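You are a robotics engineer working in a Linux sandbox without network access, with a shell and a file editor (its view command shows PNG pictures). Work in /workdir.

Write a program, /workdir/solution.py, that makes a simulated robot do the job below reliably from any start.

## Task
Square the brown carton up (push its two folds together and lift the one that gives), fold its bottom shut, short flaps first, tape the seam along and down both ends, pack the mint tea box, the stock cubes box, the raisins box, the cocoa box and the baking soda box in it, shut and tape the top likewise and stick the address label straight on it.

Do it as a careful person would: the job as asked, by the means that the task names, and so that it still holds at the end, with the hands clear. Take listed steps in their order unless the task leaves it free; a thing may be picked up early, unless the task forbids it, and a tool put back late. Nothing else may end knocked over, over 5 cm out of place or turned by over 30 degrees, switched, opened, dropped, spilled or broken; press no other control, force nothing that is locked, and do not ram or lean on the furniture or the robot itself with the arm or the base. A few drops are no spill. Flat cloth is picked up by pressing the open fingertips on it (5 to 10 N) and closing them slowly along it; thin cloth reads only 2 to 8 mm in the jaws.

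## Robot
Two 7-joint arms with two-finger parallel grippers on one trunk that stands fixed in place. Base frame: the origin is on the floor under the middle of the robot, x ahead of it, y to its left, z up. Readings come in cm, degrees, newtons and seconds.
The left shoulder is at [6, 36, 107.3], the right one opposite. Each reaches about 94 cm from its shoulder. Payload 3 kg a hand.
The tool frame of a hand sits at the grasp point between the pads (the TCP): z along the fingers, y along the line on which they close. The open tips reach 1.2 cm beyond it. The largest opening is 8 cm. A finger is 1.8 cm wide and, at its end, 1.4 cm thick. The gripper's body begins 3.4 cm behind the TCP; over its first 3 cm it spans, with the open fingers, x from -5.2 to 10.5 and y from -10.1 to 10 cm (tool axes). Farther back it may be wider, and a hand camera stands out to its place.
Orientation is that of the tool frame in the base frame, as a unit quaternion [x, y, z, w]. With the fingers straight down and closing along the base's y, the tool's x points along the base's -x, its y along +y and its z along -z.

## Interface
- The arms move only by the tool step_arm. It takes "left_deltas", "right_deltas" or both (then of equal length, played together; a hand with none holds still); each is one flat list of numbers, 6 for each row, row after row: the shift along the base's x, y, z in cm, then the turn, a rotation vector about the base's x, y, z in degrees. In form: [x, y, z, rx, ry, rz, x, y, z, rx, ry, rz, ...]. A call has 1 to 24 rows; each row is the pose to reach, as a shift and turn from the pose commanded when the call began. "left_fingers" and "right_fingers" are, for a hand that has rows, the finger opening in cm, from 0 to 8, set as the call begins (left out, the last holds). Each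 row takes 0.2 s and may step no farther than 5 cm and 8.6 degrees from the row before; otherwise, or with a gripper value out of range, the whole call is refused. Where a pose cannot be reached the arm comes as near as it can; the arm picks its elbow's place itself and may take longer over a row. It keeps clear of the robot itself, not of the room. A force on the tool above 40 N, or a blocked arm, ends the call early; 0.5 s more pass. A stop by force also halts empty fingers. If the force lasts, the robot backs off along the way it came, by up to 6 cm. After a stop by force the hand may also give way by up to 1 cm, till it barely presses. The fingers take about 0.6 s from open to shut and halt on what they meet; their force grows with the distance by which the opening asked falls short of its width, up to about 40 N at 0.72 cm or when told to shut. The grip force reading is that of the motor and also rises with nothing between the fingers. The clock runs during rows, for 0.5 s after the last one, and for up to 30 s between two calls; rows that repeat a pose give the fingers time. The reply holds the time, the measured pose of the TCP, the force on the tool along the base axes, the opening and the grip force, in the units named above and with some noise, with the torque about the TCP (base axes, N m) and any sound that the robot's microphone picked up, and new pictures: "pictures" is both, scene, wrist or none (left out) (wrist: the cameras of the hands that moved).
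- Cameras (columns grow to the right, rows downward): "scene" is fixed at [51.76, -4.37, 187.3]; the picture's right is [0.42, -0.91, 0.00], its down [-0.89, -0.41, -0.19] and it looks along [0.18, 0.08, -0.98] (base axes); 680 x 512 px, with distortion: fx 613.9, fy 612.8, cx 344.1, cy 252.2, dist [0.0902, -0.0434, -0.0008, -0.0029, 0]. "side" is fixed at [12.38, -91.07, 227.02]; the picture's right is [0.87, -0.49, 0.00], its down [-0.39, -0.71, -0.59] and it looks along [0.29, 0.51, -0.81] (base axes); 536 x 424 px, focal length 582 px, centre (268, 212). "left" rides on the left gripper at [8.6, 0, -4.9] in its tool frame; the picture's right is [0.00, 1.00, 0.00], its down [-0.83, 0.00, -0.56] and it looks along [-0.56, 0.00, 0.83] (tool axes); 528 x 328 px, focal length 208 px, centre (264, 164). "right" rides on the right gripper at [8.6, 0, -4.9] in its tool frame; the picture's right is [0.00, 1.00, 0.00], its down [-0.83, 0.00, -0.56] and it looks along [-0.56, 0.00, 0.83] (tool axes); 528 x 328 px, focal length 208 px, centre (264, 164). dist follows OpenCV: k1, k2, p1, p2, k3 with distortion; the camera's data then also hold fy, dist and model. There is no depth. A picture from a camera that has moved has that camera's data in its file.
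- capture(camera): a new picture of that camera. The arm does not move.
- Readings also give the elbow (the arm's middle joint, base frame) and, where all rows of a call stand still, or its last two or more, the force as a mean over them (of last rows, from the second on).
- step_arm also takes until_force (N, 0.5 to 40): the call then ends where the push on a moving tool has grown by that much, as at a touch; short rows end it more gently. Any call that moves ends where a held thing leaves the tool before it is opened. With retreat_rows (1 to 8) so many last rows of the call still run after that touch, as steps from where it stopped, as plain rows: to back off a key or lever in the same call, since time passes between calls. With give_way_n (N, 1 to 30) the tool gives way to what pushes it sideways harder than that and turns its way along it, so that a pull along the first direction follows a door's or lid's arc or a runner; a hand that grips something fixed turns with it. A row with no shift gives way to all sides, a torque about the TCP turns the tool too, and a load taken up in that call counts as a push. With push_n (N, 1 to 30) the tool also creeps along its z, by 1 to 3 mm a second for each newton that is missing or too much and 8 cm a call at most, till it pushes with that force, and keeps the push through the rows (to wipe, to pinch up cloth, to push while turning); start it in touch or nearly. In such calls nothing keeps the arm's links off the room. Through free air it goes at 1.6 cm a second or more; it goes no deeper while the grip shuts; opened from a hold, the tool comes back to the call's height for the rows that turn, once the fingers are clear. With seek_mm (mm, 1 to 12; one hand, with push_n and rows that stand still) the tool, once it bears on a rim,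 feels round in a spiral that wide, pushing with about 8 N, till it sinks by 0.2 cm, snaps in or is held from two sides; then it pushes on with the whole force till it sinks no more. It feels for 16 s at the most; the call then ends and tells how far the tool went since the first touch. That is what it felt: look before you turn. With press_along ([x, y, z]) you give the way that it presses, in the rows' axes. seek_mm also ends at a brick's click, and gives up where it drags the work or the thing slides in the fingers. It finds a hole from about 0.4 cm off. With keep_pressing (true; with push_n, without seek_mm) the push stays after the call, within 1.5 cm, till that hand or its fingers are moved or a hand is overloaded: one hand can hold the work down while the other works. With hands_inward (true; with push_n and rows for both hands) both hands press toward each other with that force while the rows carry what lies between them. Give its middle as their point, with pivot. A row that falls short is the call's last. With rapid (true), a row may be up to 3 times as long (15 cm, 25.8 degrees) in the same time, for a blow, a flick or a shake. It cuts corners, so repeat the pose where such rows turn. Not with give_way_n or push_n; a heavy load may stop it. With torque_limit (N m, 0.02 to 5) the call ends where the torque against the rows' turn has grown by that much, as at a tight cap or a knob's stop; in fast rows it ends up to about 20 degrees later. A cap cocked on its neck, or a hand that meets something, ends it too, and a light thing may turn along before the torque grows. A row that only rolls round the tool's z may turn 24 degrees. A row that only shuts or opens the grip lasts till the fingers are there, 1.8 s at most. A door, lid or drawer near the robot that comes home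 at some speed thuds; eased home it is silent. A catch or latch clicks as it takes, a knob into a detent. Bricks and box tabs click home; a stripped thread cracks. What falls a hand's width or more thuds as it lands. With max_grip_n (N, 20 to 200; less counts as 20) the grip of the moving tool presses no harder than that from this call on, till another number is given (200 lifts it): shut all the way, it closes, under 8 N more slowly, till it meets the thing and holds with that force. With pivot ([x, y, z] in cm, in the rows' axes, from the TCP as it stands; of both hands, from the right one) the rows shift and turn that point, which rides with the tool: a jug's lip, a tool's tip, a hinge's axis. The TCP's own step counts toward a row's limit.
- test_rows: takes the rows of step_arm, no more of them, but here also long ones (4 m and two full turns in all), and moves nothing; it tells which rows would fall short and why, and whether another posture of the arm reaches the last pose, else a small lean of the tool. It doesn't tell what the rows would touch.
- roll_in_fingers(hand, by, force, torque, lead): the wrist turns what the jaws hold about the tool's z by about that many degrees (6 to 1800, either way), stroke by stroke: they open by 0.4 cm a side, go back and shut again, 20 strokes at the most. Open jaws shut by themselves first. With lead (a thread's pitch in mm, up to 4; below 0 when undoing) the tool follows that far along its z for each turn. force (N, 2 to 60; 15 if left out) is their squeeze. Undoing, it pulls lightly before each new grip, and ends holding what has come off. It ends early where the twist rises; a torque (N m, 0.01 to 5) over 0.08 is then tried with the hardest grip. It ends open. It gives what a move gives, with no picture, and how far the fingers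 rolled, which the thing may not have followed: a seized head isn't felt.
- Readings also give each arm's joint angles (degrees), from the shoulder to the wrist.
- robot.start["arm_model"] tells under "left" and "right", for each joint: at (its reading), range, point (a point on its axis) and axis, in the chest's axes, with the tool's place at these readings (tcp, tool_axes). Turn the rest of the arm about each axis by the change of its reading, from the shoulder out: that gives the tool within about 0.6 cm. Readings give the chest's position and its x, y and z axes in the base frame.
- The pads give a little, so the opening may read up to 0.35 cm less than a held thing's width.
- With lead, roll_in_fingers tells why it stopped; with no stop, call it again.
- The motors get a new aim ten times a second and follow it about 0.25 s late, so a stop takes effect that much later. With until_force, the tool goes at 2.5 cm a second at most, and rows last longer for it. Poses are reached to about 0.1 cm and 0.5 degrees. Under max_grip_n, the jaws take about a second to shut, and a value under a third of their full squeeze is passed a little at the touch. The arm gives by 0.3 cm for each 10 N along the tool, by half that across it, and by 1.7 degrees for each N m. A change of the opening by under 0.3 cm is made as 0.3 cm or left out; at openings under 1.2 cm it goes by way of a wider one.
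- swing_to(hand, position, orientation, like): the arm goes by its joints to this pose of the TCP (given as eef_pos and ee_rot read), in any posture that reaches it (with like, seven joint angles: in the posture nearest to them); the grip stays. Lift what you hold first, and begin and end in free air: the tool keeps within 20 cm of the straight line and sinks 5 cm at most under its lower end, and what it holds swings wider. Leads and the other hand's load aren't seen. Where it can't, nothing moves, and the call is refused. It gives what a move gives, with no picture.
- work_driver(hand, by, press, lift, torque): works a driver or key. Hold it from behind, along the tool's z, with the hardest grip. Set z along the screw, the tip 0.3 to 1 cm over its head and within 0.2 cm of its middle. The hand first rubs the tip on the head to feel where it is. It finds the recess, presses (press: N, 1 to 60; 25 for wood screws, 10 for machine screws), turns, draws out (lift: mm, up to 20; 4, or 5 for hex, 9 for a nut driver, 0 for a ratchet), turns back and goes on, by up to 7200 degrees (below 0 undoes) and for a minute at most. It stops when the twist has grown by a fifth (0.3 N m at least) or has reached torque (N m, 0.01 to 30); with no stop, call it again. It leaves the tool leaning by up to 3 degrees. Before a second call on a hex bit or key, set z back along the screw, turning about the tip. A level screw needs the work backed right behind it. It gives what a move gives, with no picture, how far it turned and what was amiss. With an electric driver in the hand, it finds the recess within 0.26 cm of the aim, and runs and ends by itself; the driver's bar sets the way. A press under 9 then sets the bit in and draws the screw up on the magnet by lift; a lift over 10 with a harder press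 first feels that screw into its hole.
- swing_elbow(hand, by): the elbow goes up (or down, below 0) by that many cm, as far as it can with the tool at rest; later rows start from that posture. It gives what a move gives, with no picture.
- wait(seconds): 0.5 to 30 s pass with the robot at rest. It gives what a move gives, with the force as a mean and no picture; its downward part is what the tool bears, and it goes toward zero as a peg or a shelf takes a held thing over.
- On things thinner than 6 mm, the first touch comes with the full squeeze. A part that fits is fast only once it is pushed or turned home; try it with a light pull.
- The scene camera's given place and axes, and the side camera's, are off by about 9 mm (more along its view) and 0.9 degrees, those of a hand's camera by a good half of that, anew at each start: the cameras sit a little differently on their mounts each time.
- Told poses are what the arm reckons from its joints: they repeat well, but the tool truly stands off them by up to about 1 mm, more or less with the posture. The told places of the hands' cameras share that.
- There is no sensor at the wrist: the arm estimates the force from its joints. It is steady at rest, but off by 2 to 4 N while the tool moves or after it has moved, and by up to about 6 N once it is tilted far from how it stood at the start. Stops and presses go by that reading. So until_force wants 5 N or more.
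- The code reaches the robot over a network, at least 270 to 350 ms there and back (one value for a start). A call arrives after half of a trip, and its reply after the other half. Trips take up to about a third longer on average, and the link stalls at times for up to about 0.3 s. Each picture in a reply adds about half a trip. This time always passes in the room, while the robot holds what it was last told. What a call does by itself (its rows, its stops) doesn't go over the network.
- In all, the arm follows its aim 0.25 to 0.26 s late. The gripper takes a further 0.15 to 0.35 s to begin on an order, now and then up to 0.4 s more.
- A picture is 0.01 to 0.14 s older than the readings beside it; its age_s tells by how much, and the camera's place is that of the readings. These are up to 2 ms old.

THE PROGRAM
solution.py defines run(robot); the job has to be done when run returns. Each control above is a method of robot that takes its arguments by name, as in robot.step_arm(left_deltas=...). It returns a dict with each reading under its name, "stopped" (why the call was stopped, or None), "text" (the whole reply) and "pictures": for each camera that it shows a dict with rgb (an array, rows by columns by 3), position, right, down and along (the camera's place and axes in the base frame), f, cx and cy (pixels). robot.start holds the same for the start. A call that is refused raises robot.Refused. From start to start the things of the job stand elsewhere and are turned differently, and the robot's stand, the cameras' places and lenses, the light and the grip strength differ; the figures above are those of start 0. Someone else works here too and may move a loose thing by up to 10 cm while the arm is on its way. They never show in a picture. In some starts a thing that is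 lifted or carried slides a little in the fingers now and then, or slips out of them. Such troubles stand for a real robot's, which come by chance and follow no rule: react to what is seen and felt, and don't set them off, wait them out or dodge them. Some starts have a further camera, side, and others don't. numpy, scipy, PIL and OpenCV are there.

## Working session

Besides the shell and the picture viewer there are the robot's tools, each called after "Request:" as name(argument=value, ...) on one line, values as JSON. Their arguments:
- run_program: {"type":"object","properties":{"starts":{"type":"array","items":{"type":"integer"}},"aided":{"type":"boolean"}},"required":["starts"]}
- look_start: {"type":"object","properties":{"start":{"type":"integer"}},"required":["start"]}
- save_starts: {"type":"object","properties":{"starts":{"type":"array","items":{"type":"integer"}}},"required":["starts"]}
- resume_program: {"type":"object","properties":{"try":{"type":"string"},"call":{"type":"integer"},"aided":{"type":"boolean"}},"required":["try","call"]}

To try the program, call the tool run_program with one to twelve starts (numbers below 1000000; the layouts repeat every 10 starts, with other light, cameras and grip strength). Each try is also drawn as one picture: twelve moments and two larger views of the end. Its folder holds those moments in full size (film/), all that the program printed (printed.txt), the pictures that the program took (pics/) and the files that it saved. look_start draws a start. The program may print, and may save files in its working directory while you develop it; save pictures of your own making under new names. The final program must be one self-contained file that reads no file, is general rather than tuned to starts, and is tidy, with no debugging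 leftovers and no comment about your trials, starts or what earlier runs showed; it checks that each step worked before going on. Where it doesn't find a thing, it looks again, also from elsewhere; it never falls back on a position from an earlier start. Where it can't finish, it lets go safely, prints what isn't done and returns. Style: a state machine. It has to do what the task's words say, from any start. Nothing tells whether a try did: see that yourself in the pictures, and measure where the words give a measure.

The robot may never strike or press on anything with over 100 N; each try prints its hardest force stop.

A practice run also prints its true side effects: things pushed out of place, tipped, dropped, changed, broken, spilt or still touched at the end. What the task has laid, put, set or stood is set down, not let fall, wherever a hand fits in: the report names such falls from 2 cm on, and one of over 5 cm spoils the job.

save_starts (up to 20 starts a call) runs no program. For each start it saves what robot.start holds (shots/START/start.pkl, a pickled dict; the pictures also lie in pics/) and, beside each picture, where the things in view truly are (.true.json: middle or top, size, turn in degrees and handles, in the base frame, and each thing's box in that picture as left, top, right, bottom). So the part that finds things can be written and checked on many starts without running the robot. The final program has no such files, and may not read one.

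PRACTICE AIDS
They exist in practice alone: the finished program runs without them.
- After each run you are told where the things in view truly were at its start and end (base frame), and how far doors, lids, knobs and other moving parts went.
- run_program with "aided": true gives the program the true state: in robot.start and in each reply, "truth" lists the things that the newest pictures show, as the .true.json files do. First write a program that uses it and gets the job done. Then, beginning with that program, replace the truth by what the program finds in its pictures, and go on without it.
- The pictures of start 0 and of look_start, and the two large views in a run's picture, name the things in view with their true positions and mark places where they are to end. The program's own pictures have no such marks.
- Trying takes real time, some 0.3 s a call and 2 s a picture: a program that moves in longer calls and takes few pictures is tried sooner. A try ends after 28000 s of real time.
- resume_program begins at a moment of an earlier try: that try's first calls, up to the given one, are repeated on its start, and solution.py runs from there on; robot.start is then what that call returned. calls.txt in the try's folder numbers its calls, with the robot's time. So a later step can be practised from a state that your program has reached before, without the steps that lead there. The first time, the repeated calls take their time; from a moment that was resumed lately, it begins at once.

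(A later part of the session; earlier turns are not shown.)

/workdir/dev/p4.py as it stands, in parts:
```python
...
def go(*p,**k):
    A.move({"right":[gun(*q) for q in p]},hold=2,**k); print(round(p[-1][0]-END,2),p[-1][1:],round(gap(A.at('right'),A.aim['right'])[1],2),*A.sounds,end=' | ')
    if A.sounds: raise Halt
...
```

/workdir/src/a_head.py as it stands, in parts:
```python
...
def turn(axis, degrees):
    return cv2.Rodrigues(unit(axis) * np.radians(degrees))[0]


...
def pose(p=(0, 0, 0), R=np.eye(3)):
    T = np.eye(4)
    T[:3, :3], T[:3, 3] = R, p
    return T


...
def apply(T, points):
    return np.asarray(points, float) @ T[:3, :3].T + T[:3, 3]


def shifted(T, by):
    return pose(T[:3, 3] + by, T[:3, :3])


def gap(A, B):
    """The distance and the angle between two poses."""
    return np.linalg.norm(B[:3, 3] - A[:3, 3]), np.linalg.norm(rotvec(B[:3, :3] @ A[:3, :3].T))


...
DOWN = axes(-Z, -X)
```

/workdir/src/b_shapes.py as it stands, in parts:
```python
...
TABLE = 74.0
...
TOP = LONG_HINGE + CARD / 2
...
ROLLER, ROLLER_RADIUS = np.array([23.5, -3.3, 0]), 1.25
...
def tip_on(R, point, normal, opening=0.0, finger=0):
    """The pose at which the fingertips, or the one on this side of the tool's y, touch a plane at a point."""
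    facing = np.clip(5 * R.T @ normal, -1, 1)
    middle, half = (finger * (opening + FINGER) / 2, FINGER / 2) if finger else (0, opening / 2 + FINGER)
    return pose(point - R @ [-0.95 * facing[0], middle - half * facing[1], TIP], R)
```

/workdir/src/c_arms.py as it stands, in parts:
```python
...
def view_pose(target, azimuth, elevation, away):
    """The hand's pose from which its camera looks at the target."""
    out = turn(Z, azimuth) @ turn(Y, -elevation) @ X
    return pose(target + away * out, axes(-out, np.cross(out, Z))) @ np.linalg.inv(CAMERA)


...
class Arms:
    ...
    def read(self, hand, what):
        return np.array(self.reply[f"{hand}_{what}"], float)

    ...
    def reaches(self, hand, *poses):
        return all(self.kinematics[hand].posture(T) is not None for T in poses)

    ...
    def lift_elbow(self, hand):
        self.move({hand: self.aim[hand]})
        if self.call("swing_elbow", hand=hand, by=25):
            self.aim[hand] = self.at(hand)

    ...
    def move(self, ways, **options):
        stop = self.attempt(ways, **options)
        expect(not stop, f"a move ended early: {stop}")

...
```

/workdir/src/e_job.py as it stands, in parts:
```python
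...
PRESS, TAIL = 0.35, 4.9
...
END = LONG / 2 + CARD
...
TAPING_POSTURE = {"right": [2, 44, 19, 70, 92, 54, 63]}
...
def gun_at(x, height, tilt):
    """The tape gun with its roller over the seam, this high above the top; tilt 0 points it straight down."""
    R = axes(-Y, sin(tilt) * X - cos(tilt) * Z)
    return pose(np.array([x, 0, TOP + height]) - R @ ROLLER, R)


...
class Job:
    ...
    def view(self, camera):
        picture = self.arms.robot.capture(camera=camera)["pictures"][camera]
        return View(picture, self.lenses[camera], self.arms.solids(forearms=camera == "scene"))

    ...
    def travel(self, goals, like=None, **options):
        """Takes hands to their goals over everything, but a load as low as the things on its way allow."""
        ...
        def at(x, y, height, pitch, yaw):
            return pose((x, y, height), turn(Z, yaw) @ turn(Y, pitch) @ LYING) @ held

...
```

```bash
cd /workdir; cat src/d_vision.py; cat dev/build.py; cat dev/p4.py; ls dev
```

```text
# ------------------------------------------------------------------------------------------------------------ vision

LENS_SPREADS = {"scene": [0.6, 0.6, 1.2, 0.8, 0.8, 0.8, 0.003], "left": [0.03, 0.4, 0.8, 0.6, 0.6, 0.6, 0.001]}
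LENS_SPREADS["right"] = LENS_SPREADS["left"]
LIKELY, SURE = 0.4, 0.65


def balanced(rgb):
    """The picture with its colour cast taken out."""
    pixels = rgb[::4, ::4].reshape(-1, 3).astype(np.float32)
    pixels = pixels[(pixels.min(axis=1) > 35) & (pixels.max(axis=1) < 235)]
    casts, grey = np.log(pixels / pixels[:, 1:2]), np.zeros(3)
    for window in (0.3, 0.2, 0.15, 0.1):
        near = casts[np.abs(casts - grey).max(axis=1) < window]
        grey = np.median(near, axis=0) if len(near) > 50 else grey
    return rgb / np.exp(grey - grey.mean()).astype(np.float32)


def sample(image, pixels):
    at = np.asarray(pixels, np.float32).reshape(-1, pixels.shape[-2], 2) - 0.5
    values = cv2.remap(image, at[..., 0], at[..., 1], cv2.INTER_LINEAR, borderMode=cv2.BORDER_REPLICATE)
    return values.reshape(*pixels.shape[:-1], *image.shape[2:])


class View:
    """A picture and its camera. lens is that camera's error (shift, turn, zoom), shared by all its views."""

    def __init__(self, picture, lens, robot_solids):
        self.rgb = balanced(np.asarray(picture["rgb"]))
        self.lens, self.robot_solids = lens, robot_solids
        self.told = pose(picture["position"], axes(picture["along"], np.array(picture["right"])))
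        self.focal = np.array([picture["f"], picture.get("fy", picture["f"])], float)
        self.centre = np.array([picture["cx"], picture["cy"]], float)
        self.dist = np.array(picture.get("dist", np.zeros(5)), float)
        self.size = np.array(self.rgb.shape[1::-1])
        red, green, blue = np.moveaxis(self.rgb, 2, 0)
        self.light = self.rgb.mean(axis=2)
        self.chroma = (red - (green + blue) / 2 + 0.866j * (green - blue)) / (self.light + 20)
        self.tints = {}

    def local(self, points, lens=None):
        lens = self.lens if lens is None else lens
        return ((points - self.told[:3, 3]) @ self.told[:3, :3] - lens[:3]) @ cv2.Rodrigues(np.radians(lens[3:6]))[0]

    def project(self, points, lens=None):
        p = self.local(np.asarray(points, float), lens)
        x, y = np.moveaxis(p[..., :2] / np.maximum(p[..., 2:], 0.5), -1, 0)
        k1, k2, p1, p2, k3 = self.dist
        r2 = np.minimum(x * x + y * y, 1.0)
        radial = 1 + r2 * (k1 + r2 * (k2 + r2 * k3))
        bent = [x * radial + 2 * p1 * x * y + p2 * (r2 + 2 * x * x), y * radial + 2 * p2 * x * y + p1 * (r2 + 2 * y * y)]
        return np.stack(bent, axis=-1) * self.focal * (1 + (self.lens if lens is None else lens)[6]) + self.centre

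    def paint(self, solids):
        mask = np.zeros(self.rgb.shape[:2], np.float32)
        for corners in solids:
            if self.local(corners)[:, 2].max() > 4:
                hull = cv2.convexHull(np.clip(self.project(corners) - 0.5, -4000, 4000).astype(np.float32))
                cv2.fillConvexPoly(mask, np.round(hull * 16).astype(np.int32), 1.0, shift=4)
        return mask

    def open_pixels(self):
        """1 where the robot does not stand in the way."""
        mask = 1 - cv2.dilate(self.paint(self.robot_solids), np.ones((13, 13)))
        mask[:3], mask[-3:], mask[:, :3], mask[:, -3:] = 0, 0, 0, 0
        return mask

    def tint(self, name):
        """How much each pixel looks like the named thing, from 0 to about 0.6."""
        if name not in self.tints:
            if name == "white":
                score = np.moveaxis(self.rgb, 2, 0).min(axis=0) / 300
            else:
                turned = self.chroma * np.exp(-1j * np.radians(HUES[name]))
                score = np.clip(turned.real - 1.5 * np.abs(turned.imag), 0, 0.6)
            self.tints[name] = score.astype(np.float32)
        return self.tints[name]

    def outline(self, shape, spacing=5.0):
        """Points on the shape's visible outline: two corners and a share between them, the normal and the part."""
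        found, first = [np.zeros((0, 6))], 0
        for index, (corners, _) in enumerate(shape):
            if self.local(corners)[:, 2].min() > 1:
                at = self.project(corners)
                hull = cv2.convexHull(at.astype(np.float32), returnPoints=False)[:, 0]
                for a, b in zip(hull, np.roll(hull, -1)):
                    edge = at[b] - at[a]
                    count = min(int(np.hypot(*edge) / spacing + 0.6), 80)
                    if count:
                        row = np.array([first + a, first + b, 0, *unit([edge[1], -edge[0]]), index])
                        found.append(row + np.outer((np.arange(count) + 0.5) / count, np.eye(6)[2]))
            first += len(corners)
        found = np.vstack(found)
        if not len(found):
            return found
        at = self.project(along_edges(np.vstack(solids_of(shape)), found))
        covered = sample(self.paint(solids_of(shape)), at[:, None] + found[:, None, 3:5] * [[1.5], [3.0]])
        return found[(covered.max(axis=1) < 0.5) & (sample(self.open_pixels(), at) > 0.5)]

    def edges(self, shape, reach):
        """The outline's points, where the picture has its edge within reach pixels of each, and whether it has one."""
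        points = self.outline(shape)
        if not len(points):
            return points, np.zeros((0, 2)), np.zeros(0, bool)
        at, normal = self.project(along_edges(np.vstack(solids_of(shape)), points)), points[:, 3:5]
        steps = np.arange(-reach - 2, reach + 2.1, 0.5)
        lines = at[:, None] + steps[:, None] * normal[:, None]
        tints = np.array([tint for _, tint in shape])[points[:, 5].astype(int)]
        profile = np.zeros(lines.shape[:2])
        for name in set(tints):
            rows = tints == name
            beside = normal[rows, None, ::-1] * [1.3, -1.3]
            profile[rows] = sum(sample(self.tint(name), lines[rows] + k * beside) for k in (-1, 0, 1)) / 3
        sums = np.cumsum(np.pad(profile, ((0, 0), (1, 0))), axis=1)
        inside, outside = (sums[:, 4:-5] - sums[:, :-9]) / 4, (sums[:, 9:] - sums[:, 5:-4]) / 4
        drop = inside - outside
        best = np.argmax(drop * np.exp(-0.5 * (steps[4:-4] / reach) ** 2), axis=1)
        near = np.clip(best[:, None] + np.arange(-3, 4), 0, drop.shape[1] - 1)
        weights = np.take_along_axis(drop, near, axis=1)
        weights = np.maximum(weights - 0.6 * weights.max(axis=1, keepdims=True), 1e-9)
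        offset = (steps[4:-4][near] * weights).sum(axis=1) / weights.sum(axis=1)
        rows = np.arange(len(points))
        clear = (drop[rows, best] > 0.1) & (outside[rows, best] < 0.7 * inside[rows, best])
        return points, at + offset[:, None] * normal, clear


def along_edges(corners, points):
    a, b = corners[points[:, 0].astype(int)], corners[points[:, 1].astype(int)]
    return a + points[:, 2:3] * (b - a)


def fit(shape, guess, spread, views, lenses=None, reaches=(14, 14, 9, 9, 6, 4, 3, 3)):
    """Moves shape(numbers) onto its edges in the views, and with it the given lenses.

    Returns the numbers and the share of the visible outline that lies on an edge.
    """
    count, spread = len(guess), np.concatenate([spread] + [LENS_SPREADS[camera] for camera in lenses or {}])
    lenses = list((lenses or {}).values())
    expected = np.concatenate([guess, *lenses]).astype(float)
    state = expected.copy()
    slots = [next((count + 7 * k for k, lens in enumerate(lenses) if lens is view.lens), None) for view in views]

    def misses(numbers, seen):
        corners = np.vstack(solids_of(shape(numbers[:count])))
        return np.concatenate([
            ((view.project(along_edges(corners, points[clear]), slot and numbers[slot:slot + 7]) - edge[clear])
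             * points[clear, 3:5]).sum(axis=1) for view, slot, (points, edge, clear) in zip(views, slots, seen)])

    for reach in reaches:
        seen = [view.edges(shape(state[:count]), reach) for view in views]
        miss = misses(state, seen)
        if len(miss) < 12:
            return np.array(guess, float), 0.0
        slopes = np.column_stack([(misses(state + 1e-3 * step, seen) - miss) / 1e-3 for step in np.diag(spread)])
        step = np.zeros(len(state))
        for scale in np.linspace(reach / 2, reach / 5, 4):
            weights = 0.3 / (1 + ((miss + slopes @ step) / scale) ** 2) ** 2
            step = -np.linalg.solve(slopes.T @ (slopes * weights[:, None]) + np.eye(len(state)),
                                    slopes.T @ (weights * miss) + (state - expected) / spread)
        state += step * spread
        for k, lens in enumerate(lenses):
            lens[:] = state[count + 7 * k:count + 7 * k + 7]
    middle = np.vstack(solids_of(shape(state[:count]))).mean(axis=0)
    allowed = np.repeat([max(1.5, 0.25 * view.focal[0] / np.linalg.norm(view.local(middle))) for view in views],
                        [clear.sum() for _, _, clear in seen])
    return state[:count], np.sum(np.abs(miss + slopes @ step) < allowed) / sum(len(points) for points, _, _ in seen)


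def search(view, shape, guess, radius, turns, keep=3):
    """The likeliest places for shape(x, y, yaw, ...) within radius of the guess, turned from it by one of turns."""
    cell, around = 0.5, np.array(guess[:2])
    corners = np.vstack(solids_of(shape(guess)))
    height = corners[:, 2].mean()
    eye = apply(view.told, view.lens[:3])
    half, shifts = int((np.abs(corners[:, :2] - around).max() * 1.5 + 3) / cell), int(radius / cell)
    ticks = np.arange(-half - shifts, half + shifts + 1) * cell
    grid = np.stack(np.broadcast_arrays(around[0] + ticks, around[1] + ticks[:, None], height), axis=-1)
    pixels = view.project(grid)
    seen = sample(view.open_pixels(), pixels) * (view.local(grid)[..., 2] > 1)
    maps = {tint: ((sample(view.tint(tint), pixels) - 0.15) * seen).astype(np.float32) for _, tint in shape(guess)}
    scores = []
    for by in turns:
        masks = {tint: np.zeros((2 * half + 1,) * 2, np.float32) for tint in maps}
        for part, tint in shape([*around, guess[2] + by, *guess[3:]]):
            cast = eye + (part - eye) * (eye[2] - height) / np.maximum(eye[2] - part[:, 2:], 3)
            cv2.fillConvexPoly(masks[tint], cv2.convexHull(np.round((cast[:, :2] - around) / cell + half).astype(np.int32)), 1)
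        whole = np.max(list(masks.values()), axis=0)
        rings = {tint: cv2.dilate(mask, np.ones((7, 7))) * (1 - whole) for tint, mask in masks.items()}
        scores.append(sum(cv2.matchTemplate(maps[tint], masks[tint] / max(masks[tint].sum(), 1) - rings[tint] / max(rings[tint].sum(), 1),
                                            cv2.TM_CCORR) for tint in maps) / len(maps))
    scores, places = np.array(scores), []
    for _ in range(keep):
        k, row, column = np.unravel_index(np.argmax(scores), scores.shape)
        if scores[k, row, column] > 0.08:
            places.append((np.array([*(around + (np.array([column, row]) - shifts) * cell), guess[2] + turns[k], *guess[3:]]),
                           scores[k, row, column]))
        scores[:, max(row - 8, 0):row + 9, max(column - 8, 0):column + 9] = 0
    return places


def centre_on_fingers(views):
    """Sets a hand camera's sideways error by the middle between its open fingers' black pads."""
    view, pads = views[0], apply(np.linalg.inv(CAMERA), [0.5, 0, 0.3])
    column, row = view.project(apply(view.told, pads))
    light = np.max([cv2.GaussianBlur(other.light, (0, 0), 1) for other in views], axis=0)
    darkest, middle = light[int(row) - 25:int(row) + 25].min(axis=0), int(column)
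    limit = (darkest.min() + np.median(darkest[middle - 50:middle + 50])) / 2
    inner = [middle + 0.5 + side * (50 + np.argmax(darkest[middle + 50 * side::side] < limit)) for side in (-1, 1)]
    if 5.5 < (inner[1] - inner[0]) * pads[2] / view.focal[0] < 9:
        view.lens[0] += (column - np.mean(inner)) * view.local(apply(view.told, pads))[2] / view.focal[0]


def locate(thing, views, radius, taken):
    """Finds the thing where it was thought to be or else within radius of there, but not in the room that is taken."""
    numbers, support = fit(thing.shape, thing.numbers, thing.spread, views)
    for view in views:
        if support > SURE:
            break
        for place, _ in search(view, thing.shape, thing.numbers, radius, thing.turns):
            if clearance([np.array([[*place[:2], TABLE + 0.5]])], taken) > 1:
                found = fit(thing.shape, place, thing.spread, views)
                numbers, support = max((numbers, support), found, key=lambda fitted: fitted[1])
    if support > LIKELY:
        thing.numbers = numbers
    return support > LIKELY


def bare_places(carton, views):
    """How many places along the seam and down the ends are seen without tape, which is redder than the card beside it."""
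    places = [((x, 0, TOP), Z) for x in range(-10, 11, 2)]
    places += [((end * END, 0, TOP - depth), end * X) for end in (-1, 1) for depth in (1.5, 3.7)]
    bare = 0
    for point, normal in places:
        across, contrasts = apply(carton.pose(), point + np.outer((-1, 0, 1, -5, -4, 4, 5), Y)), []
        for view in views:
            pixels = view.project(across)
            if unit(view.told[:3, 3] - across[1]) @ carton.pose()[:3, :3] @ normal > 0.3 and sample(view.open_pixels(), pixels).min() > 0.5:
                red, _, blue = np.log(sample(view.rgb, pixels) + 8).T
                contrasts.append(np.median((red - blue)[:3]) - np.median((red - blue)[3:]))
        bare += max(contrasts, default=1) < 0.18
    return bare


def front_edge(view, things):
    """The x of the table's front edge: the line across which the colour changes most."""
    xs = np.arange(42, 64, 0.25)
    pixels = view.project(np.stack(np.broadcast_arrays(xs, np.arange(-50, 40.0)[:, None], TABLE), axis=-1))
    bare = view.open_pixels() * (1 - cv2.dilate(view.paint([solid for thing in things for solid in thing.solids()]), np.ones((7, 7))))
    colours, seen = np.log(sample(view.rgb, pixels) + 10), sample(bare, pixels) > 0.5
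    changes, usable = colours[:, 4:] - colours[:, :-4], seen[:, 4:] & seen[:, :-4]
    strength = [np.median(np.linalg.norm(cv2.blur(changes[usable[:, k], k], (1, 5)), axis=1)) if usable[:, k].sum() > 10 else 0
                for k in range(len(xs) - 4)]
    return xs[2 + int(np.argmax(strength))]

#!/usr/bin/env python3
"""build.py [final] | [resume=run:call] [stop=a,b] [start=name] [patch=code] [quiet]"""
import sys,glob,re,base64,zlib,py_compile
src=''.join(open(f).read() for f in sorted(glob.glob('/workdir/src/[a-z]_*.py')))
o=dict(a.split('=',1) if '=' in a else (a,1) for a in sys.argv[1:])
if o.get('patch','').startswith('@'): o['patch']=open(o['patch'][1:]).read()
if 'final' not in o:
    states=re.findall(r'    def (\w+)\(self\):',src[src.index('    # States'):src.index('    # The machine')])
    res=''
    if 'resume' in o:
        run,call=o['resume'].split(':')
        f=sorted(glob.glob(f'/workdir/runs/{run}*/state_{int(call):03d}_*.pkl') if call.isdigit() else glob.glob(f'/workdir/runs/{run}*/state_*_{call}.pkl'))[-1]
        print(f); res=base64.b64encode(zlib.compress(open(f,'rb').read())).decode()
    import pickle; src+=f"\nMODEL={pickle.load(open('/workdir/shots/1/start.pkl','rb'))['arm_model']!r}"
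    src+=f"\nSTATES_={states!r}\nRESUME={res!r}\nSTOP={o.get('stop','').split(',')!r}\nSTART={o.get('start')!r}\nPATCH={o.get('patch','')!r}\nVERBOSE={'quiet' not in o}\n"+open('/workdir/dev/hook.py').read()
open('/workdir/solution.py','w').write(src); py_compile.compile('/workdir/solution.py',doraise=True)
A=job.arms
held=job.held["right"]
def gun(x,h,t,yaw=0):
    G=gun_at(x,h,t); c=apply(G,ROLLER)
    return job.carton.pose() @ pose(c,turn(Z,yaw)) @ pose(-c) @ G @ held.grasp
low, sideways = TABLE + 3 + ROLLER_RADIUS - job.carton.height - TOP, job.carton.pose()[:3, 1]
job.travel({"right": shifted(gun(END + 4, low, 0), -18 * sideways)}, step=3, degrees=6, like=TAPING_POSTURE)
A.lift_elbow("right")
A.move({"right":gun(END+4,low,0)},step=3)
def holding(place, height, aside=0):
    R, x, y = place
    return job.carton.pose() @ tip_on(R, np.array([x, y + aside, TOP + height]), Z, 4)
near=(turn(Y, -15) @ DOWN, -9, 0)
job.travel({"left": holding(near, 7)}, opening=4)
A.move({"left": holding(near, -0.5)}, step=1, hold=2)
A.move({"right":gun(END+4,-TAIL,0)},step=2)
A.sounds.clear()
def go(*p,**k):
    A.move({"right":[gun(*q) for q in p]},hold=2,**k); print(round(p[-1][0]-END,2),p[-1][1:],round(gap(A.at('right'),A.aim['right'])[1],2),*A.sounds,end=' | ')
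    if A.sounds: raise Halt
go((END+1.75,-9,0),step=1)
go((END+0.85,-9,0),step=.3)
go((END+0.85,-5.1,0),step=.6)
for h in (-5.1,-4,-3,-2,-1,0,-2,-4,-6,-8,-9):
    go((END+0.2,h,0),step=.3)
raise Halt
base.py
build.py
cam.py
devlib.py
e1.py
e10.py
e11.py
e12.py
e13.py
e14.py
e15.py
e16.py
e17.py
e18.py
e19.py
e2.py
e20.py
e21.py
e22.py
e23.py
e3.py
e30.py
e31.py
e32.py
e33.py
e34.py
e4.py
e5.py
e6.py
e7.py
e8.py
e9.py
ed.py
fitcam.py
g1.py
g2.py
hook.py
kin.py
lay.py
lens.pkl
lg.sh
mk.sh
mont.py
off.py
p1.py
p2.py
p3.py
p4.py
sh.py
st.sh
t.py
t10.py
t11.py
t12.py
t13.py
t14.py
t15.py
t16.py
t2.py
t3.py
t4.py
t5.py
t6.py
t7.py
t8.py
t9.py
tp.py
tt.py
vo.py
```

```bash
cd /workdir/dev; cat hook.py; cat ../runs/073*/printed.txt | tail -5; for s in 20 21 22 23 24 25 26 27 28 29; do echo -n "$s: "; grep -o "right_finger_force[^,]*" ../runs/063_start$s/log.txt | sort | uniq -c | sort -rn | head -1; done; head -c 1500 ../runs/063_start29/log.txt; cat lg.sh
```

```text
# ---- development only
import sys, pickle, base64, time, traceback, zlib
np.set_printoptions(precision=1, suppress=True, linewidth=200)
class Proxy:
    def __init__(self, robot, calls=0):
        self.r, self.calls, self.start, self.Refused, self.truth = robot, calls, robot.start, robot.Refused, {}
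        self.log = open("log.txt", "w")
    def __getattr__(self, name):
        f = getattr(self.r, name)
        def g(**kw):
            try: out = f(**kw)
            except self.Refused as e:
                self.calls += 1; self.log.write(f"#{self.calls} {name} REFUSED {e}\n"); raise
            self.calls += 1
            for t in out.get("truth", []) or []: self.truth[t["name"]] = t
            s = f"#{self.calls} {name} " + " ".join(f"{k}={v}" for k, v in kw.items() if "deltas" not in k and k not in ("position", "orientation", "like"))
            if name != "capture":
                s += f" t={out['clock']}"
                for h in HANDS:
                    if h + "_deltas" in kw or kw.get("hand") == h or name == "wait":
                        s += f" |{h[0]} n={len(kw.get(h + '_deltas', [])) // 6} p={np.array(out[h+'_eef_pos'])} F={np.array(out[h+'_wrist_force'])} M={np.round(out[h+'_moment'],2).tolist()} o={out[h+'_opening']} q={np.round(out[h+'_joint angles']).astype(int).tolist()}"
                s += " " + " ; ".join(l[:200] for l in out["text"].split("\n") if l and not l.startswith(("clock", "left_", "right_", "chest", "left joints", "right joints")))
            self.log.write(s + "\n"); self.log.flush()
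            return out
        return g
_view = Job.view
def view(self, camera):
    P = self.arms.robot
    picture = P.capture(camera=camera)["pictures"][camera]
    solids = self.arms.solids(forearms=camera == "scene")
    pickle.dump(dict(picture=picture, camera=camera, solids=solids, lens=self.lenses[camera].copy(), truth=dict(P.truth), job=frozen(self)), open(f"view_{P.calls:03d}.pkl", "wb"))
    return View(picture, self.lenses[camera], solids)
Job.view = view
_fit = fit
def fit(shape, guess, spread, views, *a, **k):
    out = _fit(shape, guess, spread, views, *a, **k)
    if PROXY: PROXY.log.write(f"    fit {getattr(getattr(shape, '__self__', None), 'name', '?')} {len(views)} views {np.array(guess)} -> {out[0]} {out[1]:.2f}\n")
    return out
def frozen(o):
    if isinstance(o, (Job, Thing, Arms, Kinematics)):
        return ("obj", type(o).__name__, {k: frozen(v) for k, v in o.__dict__.items() if k not in ("robot", "reply")})
    if isinstance(o, Held): return ("held2", o.thing.name, (o.grasp, o.width, o.opening))
    if isinstance(o, list): return [frozen(v) for v in o]
    if isinstance(o, dict): return {k: frozen(v) for k, v in o.items()}
    return o
def thawed(o):
    if isinstance(o, tuple) and len(o) == 3 and isinstance(o[0], str) and o[0] == "obj":
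        t = object.__new__(globals()[o[1]]); t.__dict__.update({k: thawed(v) for k, v in o[2].items()}); return t
    if isinstance(o, list): return [thawed(v) for v in o]
    if isinstance(o, dict): return {k: thawed(v) for k, v in o.items()}
    return o
PROXY = None
class Halt(BaseException): pass
def watch(name):
    method = getattr(Job, name)
    def state(self):
        P = self.arms.robot
        pickle.dump((name, P.calls, frozen(self)), open(f"state_{P.calls:03d}_{name}.pkl", "wb"))
        if name in STOP and P.calls > FIRST: raise Halt
        P.log.write(f"== {name}\n"); t0 = time.process_time()
        try:
            return method(self)
        except Trouble as e:
            P.log.write(f"!! {e}\n"); raise
        finally:
            flaps = {"".join(w[0] for w in n.split()[2:]): round(t["now"]) for n, t in P.truth.items() if "now" in t and "carton" in n}
            P.log.write(f"   carton {self.carton.numbers} {flaps} cpu {time.process_time() - t0:.1f}\n")
    state.__name__, state.__doc__ = name, method.__doc__
    setattr(Job, name, state)
for _name in STATES_: watch(_name)
def run(robot):
    global PROXY, FIRST
    if RESUME:
        name, FIRST, job = pickle.loads(zlib.decompress(base64.b64decode(RESUME)))
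        PROXY = Proxy(robot, FIRST); job = thawed(job)
        job.arms.robot, job.arms.reply = PROXY, robot.start
        if "clock" not in robot.start: job.arms.reply = robot.wait(seconds=0.5); PROXY.calls += 1
        job.held = {h: Held(next(t for t in job.things() if t.name == v[1]), *v[2]) for h, v in job.__dict__.get("held", {}).items()}
        for h, v in job.held.items():
            if abs(v.grasp[2, 3]) > 40: v.grasp = np.linalg.inv(v.thing.pose()) @ v.grasp
        name = START or name
        PROXY.start = dict(job.arms.reply, arm_model=MODEL); fresh = Job(PROXY)
        job.arms.kinematics = fresh.arms.kinematics
        for a, b in [(job, fresh), (job.arms, fresh.arms), (job.gun, fresh.gun), (job.label, fresh.label), (job.carton, fresh.carton)] + [(box, Box(box.name, box.numbers)) for box in job.boxes + job.packed]:
            for k, v in b.__dict__.items(): a.__dict__.setdefault(k, v)
    else:
        PROXY = Proxy(robot); job, name, FIRST = Job(PROXY), "survey", 0
    try:
        exec(PATCH, globals() | dict(job=job))
        job.run(getattr(job, name))
    except Halt: print("halted")
    except Exception: print(' < '.join(f'{f.name}:{f.line[:60]}' for f in traceback.extract_tb(sys.exc_info()[2])[::-1][:5]), repr(sys.exc_info()[1]))
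1.75 (-9, 0) 0.34 | 0.85 (-9, 0) 0.47 | 0.85 (-5.1, 0) 0.34 | 0.2 (-5.1, 0) 1.54 | 0.2 (-4, 0) 1.44 | 0.2 (-3, 0) 1.54 | 0.2 (-2, 0) 1.44 | 0.2 (-1, 0) 1.54 | 0.2 (0, 0) 0.73 | 0.2 (-2, 0) 1.49 | 0.2 (-4, 0) 1.57 | 0.2 (-6, 0) 1.52 | 0.2 (-8, 0) 1.54 | 0.2 (-9, 0) 1.42 | halted
20: 21: 22: 23: 24: 25: 26: 27: 28: 29: == survey
#1 step_arm left_fingers=8.0 right_fingers=8.0 t=2.6 |l n=9 p=[ 36.  34. 106.] F=[-0.1  0.9  1.8] M=[-0.03, 0.04, 0.12] o=8.01 q=[1, -46, 2, 161, 2, 66, 2] |r n=9 p=[ 36. -34. 106.] F=[ 0.9  0.7 -0.6] M=[-0.1, 0.2, -0.08] o=8.01 q=[5, -46, -1, 161, -1, 65, 5] 
#2 capture camera=scene
#3 step_arm  t=6.4 |l n=12 p=[56.3  2.1 98.2] F=[-1.2  1.6  0.1] M=[-0.2, -0.29, 0.14] o=8.01 q=[14, 14, 21, 117, -10, 45, 26] |r n=12 p=[ 66.1 -23.8  96.5] F=[ 2.3 -0.8  1. ] M=[-0.18, 0.31, 0.0] o=8.01 q=[19, 16, -12, 115, 31, 47, -94] 
#4 capture camera=left
#5 capture camera=right
#6 step_arm  t=10.2 |l n=9 p=[66.1 20.8 96.4] F=[0.5 1.6 0.5] M=[-0.07, -0.16, -0.06] o=8.01 q=[-17, 19, 30, 116, 14, 41, -80] |r n=9 p=[56.4 -5.1 98.1] F=[ 0.7 -2.4  0.2] M=[0.2, -0.01, 0.08] o=8.01 q=[46, 11, -15, 120, 1, 44, 16] 
#7 capture camera=left
#8 capture camera=right
#9 step_arm  t=13.1 |l n=6 p=[66.1 20.8 96.5] F=[-0.7 -0.3  2. ] M=[0.13, -0.27, 0.01] o=8.01 q=[-17, 19, 29, 116, 14, 41, -80] |r n=6 p=[67.3 -4.3 95.9] F=[-0.1  1.7  0.3] M=[-0.32, 0.08, 0.03] o=8.01 q=[37, 40, -12, 76, 4, 77, -20] 
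#10 capture camera=left
#11 capture camera=right
#12 step_arm  t=16.1 |l n=6 p=[67.3  1.3 95.8] F=[1.2 2.1 0.7] M=[-0.16, 0.12, 0.01] o=8.01 q=[20, 44, 15, 69, -13, 81, -8] |r n=6 p=[ 66.  -23.7  96.5] F=[ 1.4 -0.4 -0.3] M=[-0.01, 0.18, 0.11] o=8.01 q=[11, 16, -4, 116, 28, 45, -92] 
#13 capture camera=left
#14 capture camera=right
    fit carton 9 views [70.  -1.5  0.   2.   0.   0.   0.   0. ] -> [71#!/bin/bash
# lg.sh run(048_start0) from-call to-call [width] [q] : compact log
awk -v a=$2 -v b=$3 '/^#[0-9]+ /{n=substr($1,2)+0} n>=a&&n<=b' /workdir/runs/$1*/log.txt | grep -v " capture " | grep -v "^   carton" | sed -E 's/ t=[0-9.]+//; s/step_arm //; s/ +/ /g; s/\[ /[/g; s/left_fingers/lf/; s/right_fingers/rf/; s/stops so far: [0-9]+ ;//; s/\((left|right) hand\): the force on the tool changed.*/TOUCH/; s/out of reach, approached as far as the arm can/OOR/; s/the commanded pose.*//; s/ n=[0-9]+//g; s/\. /.0 /g; s/\(1 is at the shoulder\)//' | sed -E "s/ o=[0-9.]+//g; s/\\.0 \\]/.0]/g" | ( case "$5" in q) sed -E 's/ M=\[[^]]*\]//g';; m) sed -E 's/ q=\[[^]]*\]//g';; *) sed -E 's/ [qM]=\[[^]]*\]//g';; esac ) | cut -c1-${4:-220}
```

```bash
cd /workdir/dev; python3 - <<'E'
s=open('p4.py').read()
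s=s[:s.index('for h in (-5.1')]
s+='''for h in (-5.1,-4,-5.1):
    go((END+0.2,h,0),step=.3)
for x in (-0.3,-0.8,-1.5):
    go((END+x,-5.1,0),step=.3)
for t in (-6,-12,-20,-30):
    go((END+2,-5.1,t),step=.6,degrees=3)
    go((END+0.2,-5.1,t),step=.3)
    go((END-0.5,-5.1,t),step=.3)
raise Halt
'''
open('p5.py','w').write(s)
E
./build.py resume=063_start29:96 patch=@p5.py
```

```text
/workdir/runs/063_start29/state_096_tape.pkl
```

Request:
resume_program(try="runs/063_start29", call=96, aided=true)

```text
start 29: the program ran to its end; ended at 235 s after 11 calls; force stops 0; side effects: lp carton back bottom is still touched; lp carton front bottom is still touched; lp gun is still touched; picture: runs/074_start29/film.png
truly, at the start (base frame, cm): brown carton middle [71.0, 5.5, 74.2], turned -90.0 degrees; mint tea box middle [88.3, 26.6, 76.0], turned 0.0 degrees; brown carton inside top [66.5, 5.5, 81.8], turned -90.0 degrees; stock cubes box middle [63.3, 37.8, 75.3], turned -98.0 degrees; raisins box middle [73.5, 26.0, 75.6], turned -38.0 degrees; cocoa box middle [83.9, 36.7, 76.0], turned -64.0 degrees; baking soda box middle [89.7, 19.0, 75.5], turned -88.0 degrees; address label middle [61.5, -43.0, 81.5], turned -90.0 degrees; brown carton right bottom flap middle [62.5, -13.0, 74.4], turned to -0.0 degrees (shut 90.0, open 0.0); brown carton back bottom flap middle [62.1, -9.5, 75.1], turned to 0.0 degrees (shut 90.0, open 0.0); green tape gun middle [72.9, -29.5, 76.9], turned 0.0 degrees; brown carton right wall middle [71.0, -13.0, 74.4], turned to 2.0 degrees (shut 90.0, open 0.0); brown carton back wall middle [71.0, -9.5, 75.1], turned to 178.0 degrees (shut 90.0, open 0.0); label feeder middle [64.1, -43.0, 77.7], turned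 -90.0 degrees; brown carton right top flap middle [79.5, -13.0, 74.4], turned to -0.0 degrees (shut 90.0, open 0.0); brown carton back top flap middle [79.9, -9.5, 75.1], turned to 0.0 degrees (shut 90.0, open 0.0)
truly, at the end (base frame, cm): brown carton middle [65.4, 7.3, 86.7], turned 172.0 degrees; mint tea box middle [88.3, 26.6, 76.0], turned 0.0 degrees; brown carton inside top [64.3, -0.3, 91.1], turned 172.0 degrees; stock cubes box middle [63.3, 37.8, 75.3], turned -98.0 degrees; raisins box middle [73.5, 26.0, 75.6], turned -38.0 degrees; cocoa box middle [83.9, 36.7, 76.0], turned -64.0 degrees; baking soda box middle [89.7, 19.0, 75.5], turned -88.0 degrees; address label middle [61.5, -43.0, 81.5], turned -90.0 degrees; brown carton right bottom flap middle [56.7, 0.6, 91.1], turned to 92.9 degrees (shut 90.0, open 0.0); green tape gun middle [80.8, -3.9, 101.2], turned -19.0 degrees; brown carton right wall middle [52.9, 1.3, 86.6], turned to 87.4 degrees (shut 90.0, open 0.0); brown carton back bottom flap middle [63.1, -4.0, 91.7], turned to 90.4 degrees (shut 90.0, open 0.0); brown carton front bottom flap middle [64.9, 3.5, 91.7], turned to 90.4 degrees (shut 90.0, open 0.0); brown carton back wall middle [62.6, -7.8, 86.7], turned to 92.6 degrees (shut 90.0, open 0.0); brown carton right top flap middle [53.0, 1.3, 78.1], turned to -0.0 degrees (shut 90.0, open 0.0); brown carton left bottom flap middle [71.3, -1.1, 91.1], turned to 93.8 degrees (shut 90.0, open 0.0)
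truly, parts that move: brown carton right bottom flap turns from 90 (shut) to 0 (open) degrees: -0 at the start, -0 to 92.9 on the way, 92.9 at the end; brown carton back bottom flap turns from 90 (shut) to 0 (open) degrees: 0 at the start, 0 to 90.4 on the way, 90.4 at the end; brown carton right wall turns from 90 (shut) to 0 (open) degrees: 2 at the start, 2 to 87.4 on the way, 87.4 at the end; brown carton back wall turns from 90 (shut) to 0 (open) degrees: 178 at the start, 92.4 to 178 on the way, 92.6 at the end; brown carton right top flap turns from 90 (shut) to 0 (open) degrees: -0 at the start, -0 to -0 on the way, -0 at the end; brown carton back top flap turns from 90 (shut) to 0 (open) degrees: 0 at the start, 0 to 1.3 on the way, 1.3 at the end; brown carton left top flap turns from 90 (shut) to 0 (open) degrees: 0 at the start, 0 to 0 on the way, 0 at the end; brown carton left wall turns from 90 (shut) to 0 (open) degrees: 87.6 at the start, 87.4 to 87.6 on the way, 87.4 at the end
1.75 (-9, 0) 0.41 | 0.85 (-9, 0) 0.5 | 0.85 (-5.1, 0) 0.37 | 0.2 (-5.1, 0) 1.57 rip | halted
```

```bash
cd /workdir/dev; ./lg.sh 063_start29 96 112 200 m; ls ../runs/063_start29/ | head -50 | tr '\n' ' '; cat sh.py
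```

```text
#96 |r p=[73.3 -31.0 79.3] F=[2.5 -1.2 -6.8] M=[-0.1, 0.64, 0.16] 
== tape
#97 |r p=[79.8 -22.0 96.2] F=[3.7 -0.8 -2.2] M=[-0.57, 0.04, 0.49] 
#98 |r p=[79.8 -22.0 96.1] F=[3.7 -1.0 -2.1] M=[-0.56, 0.07, 0.56] 
#99 swing_elbow hand=right by=25 |r p=[79.8 -22.0 96.2] F=[4.9 -0.2 -3.2] M=[-0.37, 0.09, 0.78] right hand OOR: row 1
 fit carton 1 views [64.1 -1.4 -8.5 87.3 52.2 97.4 51.1 94.3] -> [64.1 -1.4 -8.5 87.3 52.3 97.4 51.2 94.3] 0.84
#101 |r p=[82.5 -4.2 96.2] F=[4.4 0.2 -2.9] M=[-0.46, 0.05, 0.6] 
#102 lf=4.0 |l p=[55.7 -0.1 100.3] F=[-0.4 -0.3 0.2] M=[0.05, -0.17, 0.14] 
#103 |l p=[55.8 -0.2 93.3] F=[0.0 -0.2 10.0] M=[0.04, -0.05, 0.08] 
 fit ? 1 views [0 0 0] -> [0.2 0.2 -2.0] 0.82
#105 |r p=[82.5 -4.3 105.0] F=[5.3 0.2 -4.1] M=[-0.31, 0.07, 0.76] 
#106 |r p=[80.2 -4.0 105.0] F=[5.8 -0.3 -2.2] M=[-0.33, 0.1, 0.8] 
#107 |r p=[78.9 -3.9 105.0] F=[10.9 -0.8 -2.1] M=[-0.45, -0.82, 0.77] 
#108 |r p=[78.7 -3.7 110.1] F=[4.6 -0.4 1.6] M=[-0.41, -0.22, 0.27] 
#109 |r p=[75.0 -3.1 112.5] F=[3.0 1.6 -2.9] M=[-0.36, 0.04, 0.46] 
#110 until_force=6 |r p=[75.0 -3.2 111.1] F=[2.8 2.3 1.5] M=[-0.61, 0.1, 0.53] stopped in row 18 TOUCH
#111 |r p=[69.1 -2.2 111.0] F=[5.6 -0.5 6.2] M=[-0.17, 0.02, 0.69] 
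#112 |l p=[70.8 2.9 95.3] F=[-0.3 -0.7 2.9] M=[0.38, -0.31, -0.01] 
calls.txt film film.png log.txt pics printed.txt solution.py state_000_survey.pkl state_014_make_room.pkl state_014_slide_flat.pkl state_024_make_room.pkl state_024_slide_flat.pkl state_024_square_up.pkl state_041_stand_up.pkl state_060_fold_short_flaps.pkl state_070_fold_long_flaps.pkl state_081_take_gun.pkl state_096_tape.pkl state_135_fold_long_flaps.pkl state_146_take_gun.pkl state_169_tape.pkl state_195_return_gun.pkl state_205_check_tape.pkl state_215_turn_over.pkl state_234_spread_flaps.pkl state_253_pack.pkl state_258_pack.pkl state_270_pack.pkl state_281_pack.pkl state_292_pack.pkl state_302_pack.pkl state_313_pack.pkl state_329_fold_short_flaps.pkl state_339_fold_long_flaps.pkl state_351_take_gun.pkl state_366_tape.pkl state_392_return_gun.pkl state_402_check_tape.pkl state_412_take_label.pkl state_426_take_label.pkl state_440_take_label.pkl state_454_take_label.pkl view_002.pkl view_004.pkl view_005.pkl view_007.pkl view_008.pkl view_010.pkl view_011.pkl view_013.pkl exec(open('/workdir/dev/vo.py').read())
run=sys.argv[1]; ns=sorted(int(f[-7:-4]) for f in glob.glob(f'/workdir/runs/{run}*/view_*.pkl'))
a=sys.argv[2]
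ns=[n for n in ns if int(a.split('-')[0])<=n<=int(a.split('-')[1])] if '-' in a else [int(n) for n in a.split(',')]
k=float(sys.argv[3]) if len(sys.argv)>3 else 0.75
vs=[getview(run,n) for n in ns]; print([(n,v.cam) for n,v in zip(ns,vs)])
sheet([cv2.resize(np.clip(v.rgb if v.cam!='scene' else v.rgb[90:418,80:608],0,255).astype(np.uint8),None,fx=k,fy=k,interpolation=cv2.INTER_AREA if k<1 else cv2.INTER_CUBIC) for v in vs],cols=int(sys.argv[4]) if len(sys.argv)>4 else 3)
```

```bash
cd /workdir/dev; cat > p6.py <<'E'
A=job.arms
held=job.held["right"]
def gun(x,h,t,yaw=0):
    G=gun_at(x,h,t); c=apply(G,ROLLER)
    return job.carton.pose() @ pose(c,turn(Z,yaw)) @ pose(-c) @ G @ held.grasp
low, sideways = TABLE + 3 + ROLLER_RADIUS - job.carton.height - TOP, job.carton.pose()[:3, 1]
job.travel({"right": shifted(gun(END + 4, low, 0), -18 * sideways)}, step=3, degrees=6, like=TAPING_POSTURE)
A.lift_elbow("right")
A.move({"right":gun(END+4,low,0)},step=3)
def holding(place, height, aside=0):
    R, x, y = place
    return job.carton.pose() @ tip_on(R, np.array([x, y + aside, TOP + height]), Z, 4)
near=(turn(Y, -15) @ DOWN, -9, 0)
A.move({"right":gun(END+4,-TAIL,0)},step=2)
def peek():
    c=apply(job.carton.pose(),[END+3,0,TOP-TAIL])
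    for az,el in ((88,25),(95,30),(100,35)):
        T=view_pose(c,az,el,19)
        if A.reaches("left",T): break
    print(az,el,T[:3,3])
    A.move({"left":[shifted(A.aim["left"],Z*4),shifted(T,Z*12+Y*8),T]},opening=8)
    job.view("left")
    A.move({"left":[shifted(T,Z*12+Y*8),holding(near,7)]},opening=4)
    A.move({"left": holding(near, -0.5)}, step=1, hold=2)
peek()
A.sounds.clear()
def go(*p,**k):
    A.move({"right":[gun(*q) for q in p]},hold=2,**k); print(round(p[-1][0]-END,2),p[-1][1:],round(gap(A.at('right'),A.aim['right'])[1],2),*A.sounds,end=' | ')
    if A.sounds: raise Halt
go((END+1.75,-TAIL,0),step=1)
for x in (0.2,-0.3,-0.8,-1.5):
    go((END+x,-TAIL,0),step=.3)
for t in (-6,-12,-20,-30):
    go((END+2,-5.1,t),step=.6,degrees=3)
    go((END+0.2,-5.1,t),step=.3)
    go((END-0.5,-5.1,t),step=.3)
raise Halt
E
./build.py resume=063_start29:96 patch=@p6.py
```

```text
/workdir/runs/063_start29/state_096_tape.pkl
```

Request:
resume_program(try="runs/063_start29", call=96)

```text
start 29: the program ran to its end; ended at 255 s after 19 calls; force stops 0; side effects: lp carton back bottom is still touched; lp carton front bottom is still touched; lp gun is still touched; picture: runs/075_start29/film.png
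truly, at the start (base frame, cm): brown carton middle [71.0, 5.5, 74.2], turned -90.0 degrees; mint tea box middle [88.3, 26.6, 76.0], turned 0.0 degrees; brown carton inside top [66.5, 5.5, 81.8], turned -90.0 degrees; stock cubes box middle [63.3, 37.8, 75.3], turned -98.0 degrees; raisins box middle [73.5, 26.0, 75.6], turned -38.0 degrees; cocoa box middle [83.9, 36.7, 76.0], turned -64.0 degrees; baking soda box middle [89.7, 19.0, 75.5], turned -88.0 degrees; address label middle [61.5, -43.0, 81.5], turned -90.0 degrees; brown carton right bottom flap middle [62.5, -13.0, 74.4], turned to -0.0 degrees (shut 90.0, open 0.0); brown carton back bottom flap middle [62.1, -9.5, 75.1], turned to 0.0 degrees (shut 90.0, open 0.0); green tape gun middle [72.9, -29.5, 76.9], turned 0.0 degrees; brown carton right wall middle [71.0, -13.0, 74.4], turned to 2.0 degrees (shut 90.0, open 0.0); brown carton back wall middle [71.0, -9.5, 75.1], turned to 178.0 degrees (shut 90.0, open 0.0); label feeder middle [64.1, -43.0, 77.7], turned -90.0 degrees; brown carton right top flap middle [79.5, -13.0, 74.4], turned to -0.0 degrees (shut 90.0, open 0.0); brown carton back top flap middle [79.9, -9.5, 75.1], turned to 0.0 degrees (shut 90.0, open 0.0)
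truly, at the end (base frame, cm): brown carton middle [65.3, 7.4, 86.6], turned 172.0 degrees; mint tea box middle [88.3, 26.6, 76.0], turned 0.0 degrees; brown carton inside top [64.2, -0.2, 91.1], turned 172.0 degrees; stock cubes box middle [63.3, 37.8, 75.3], turned -98.0 degrees; raisins box middle [73.5, 26.0, 75.6], turned -38.0 degrees; cocoa box middle [83.9, 36.7, 76.0], turned -64.0 degrees; baking soda box middle [89.7, 19.0, 75.5], turned -88.0 degrees; address label middle [61.5, -43.0, 81.5], turned -90.0 degrees; brown carton right bottom flap middle [56.6, 0.7, 91.1], turned to 92.9 degrees (shut 90.0, open 0.0); green tape gun middle [83.6, -4.4, 99.7], turned 171.0 degrees; brown carton right wall middle [52.8, 1.4, 86.6], turned to 87.4 degrees (shut 90.0, open 0.0); brown carton back bottom flap middle [63.0, -3.9, 91.7], turned to 90.3 degrees (shut 90.0, open 0.0); brown carton front bottom flap middle [64.8, 3.6, 91.7], turned to 90.4 degrees (shut 90.0, open 0.0); brown carton back wall middle [62.5, -7.7, 86.6], turned to 92.6 degrees (shut 90.0, open 0.0); brown carton right top flap middle [52.8, 1.4, 78.1], turned to -0.0 degrees (shut 90.0, open 0.0); brown carton left bottom flap middle [71.2, -1.1, 91.1], turned to 93.8 degrees (shut 90.0, open 0.0)
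truly, parts that move: brown carton right bottom flap turns from 90 (shut) to 0 (open) degrees: -0 at the start, -0 to 92.9 on the way, 92.9 at the end; brown carton back bottom flap turns from 90 (shut) to 0 (open) degrees: 0 at the start, 0 to 90.3 on the way, 90.3 at the end; brown carton right wall turns from 90 (shut) to 0 (open) degrees: 2 at the start, 2 to 87.4 on the way, 87.4 at the end; brown carton back wall turns from 90 (shut) to 0 (open) degrees: 178 at the start, 92.4 to 178 on the way, 92.6 at the end; brown carton right top flap turns from 90 (shut) to 0 (open) degrees: -0 at the start, -0 to -0 on the way, -0 at the end; brown carton back top flap turns from 90 (shut) to 0 (open) degrees: 0 at the start, 0 to 1.3 on the way, 1.3 at the end; brown carton left top flap turns from 90 (shut) to 0 (open) degrees: 0 at the start, 0 to 0 on the way, 0 at the end; brown carton left wall turns from 90 (shut) to 0 (open) degrees: 87.6 at the start, 87.4 to 87.6 on the way, 87.4 at the end
88 25 [78.5  3.8 95.2]
1.75 (-4.9, 0) 0.34 | 0.2 (-4.9, 0) 1.49 | -0.3 (-4.9, 0) 1.92 | -0.8 (-4.9, 0) 2.05 | -1.5 (-4.9, 0) 2.22 | 2.0 (-5.1, -6) 0.25 | 0.2 (-5.1, -6) 1.32 | -0.5 (-5.1, -6) 2.06 | 2.0 (-5.1, -12) 0.1 | 0.2 (-5.1, -12) 1.39 rip | halted
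```

```bash
cd /workdir/dev; ls ../runs/075*/ | tr '\n' ' '; python3 sh.py 075 96-130 1.8 1
```

```text
calls.txt film film.png log.txt pics printed.txt solution.py view_103.pkl [(103, 'left')]
```

View /workdir/v/a.png

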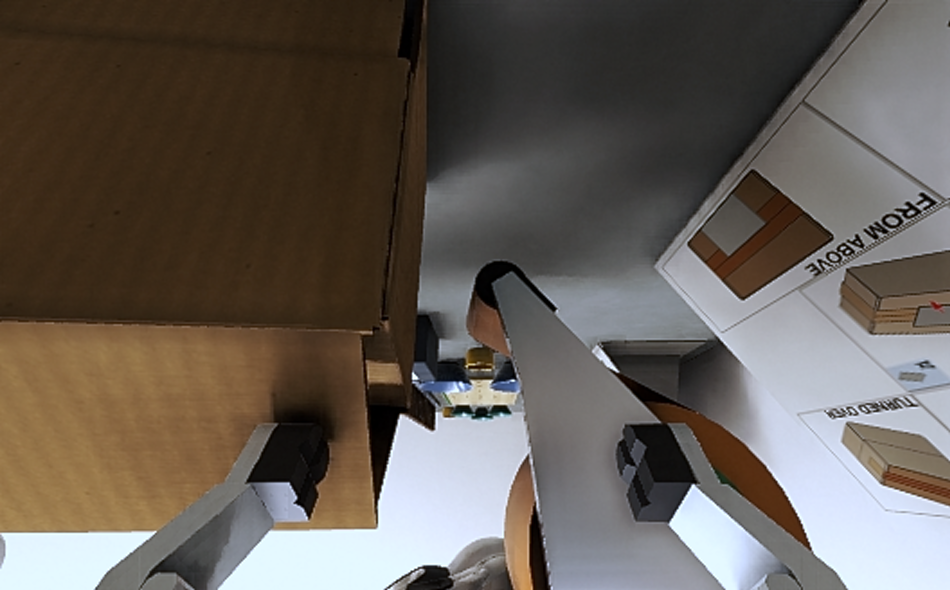

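```bash
cd /workdir/dev; python3 - <<'E'
s=open('p6.py').read()
s=s[:s.index('def peek')]+'''job.travel({"left": holding(near, 7)}, opening=4)
A.move({"left": holding(near, -0.5)}, step=1, hold=2)
A.sounds.clear()
def go(*p,**k):
    A.move({"right":[gun(*q) for q in p]},hold=2,**k)
    if p[-1][0]<END+1: print(p[-1][2],round(gap(A.at('right'),A.aim['right'])[1],2),*A.sounds,end=' | ')
    if A.sounds: raise Halt
job.view("right")
for t in range(9,-25,-3):
    go((END+1.75,-TAIL,t),step=1,degrees=3)
    go((END+0.2,-TAIL,t),step=.3)
raise Halt
'''
open('p7.py','w').write(s)
E
./build.py resume=063_start29:96 patch=@p7.py
```

```text
/workdir/runs/063_start29/state_096_tape.pkl
```

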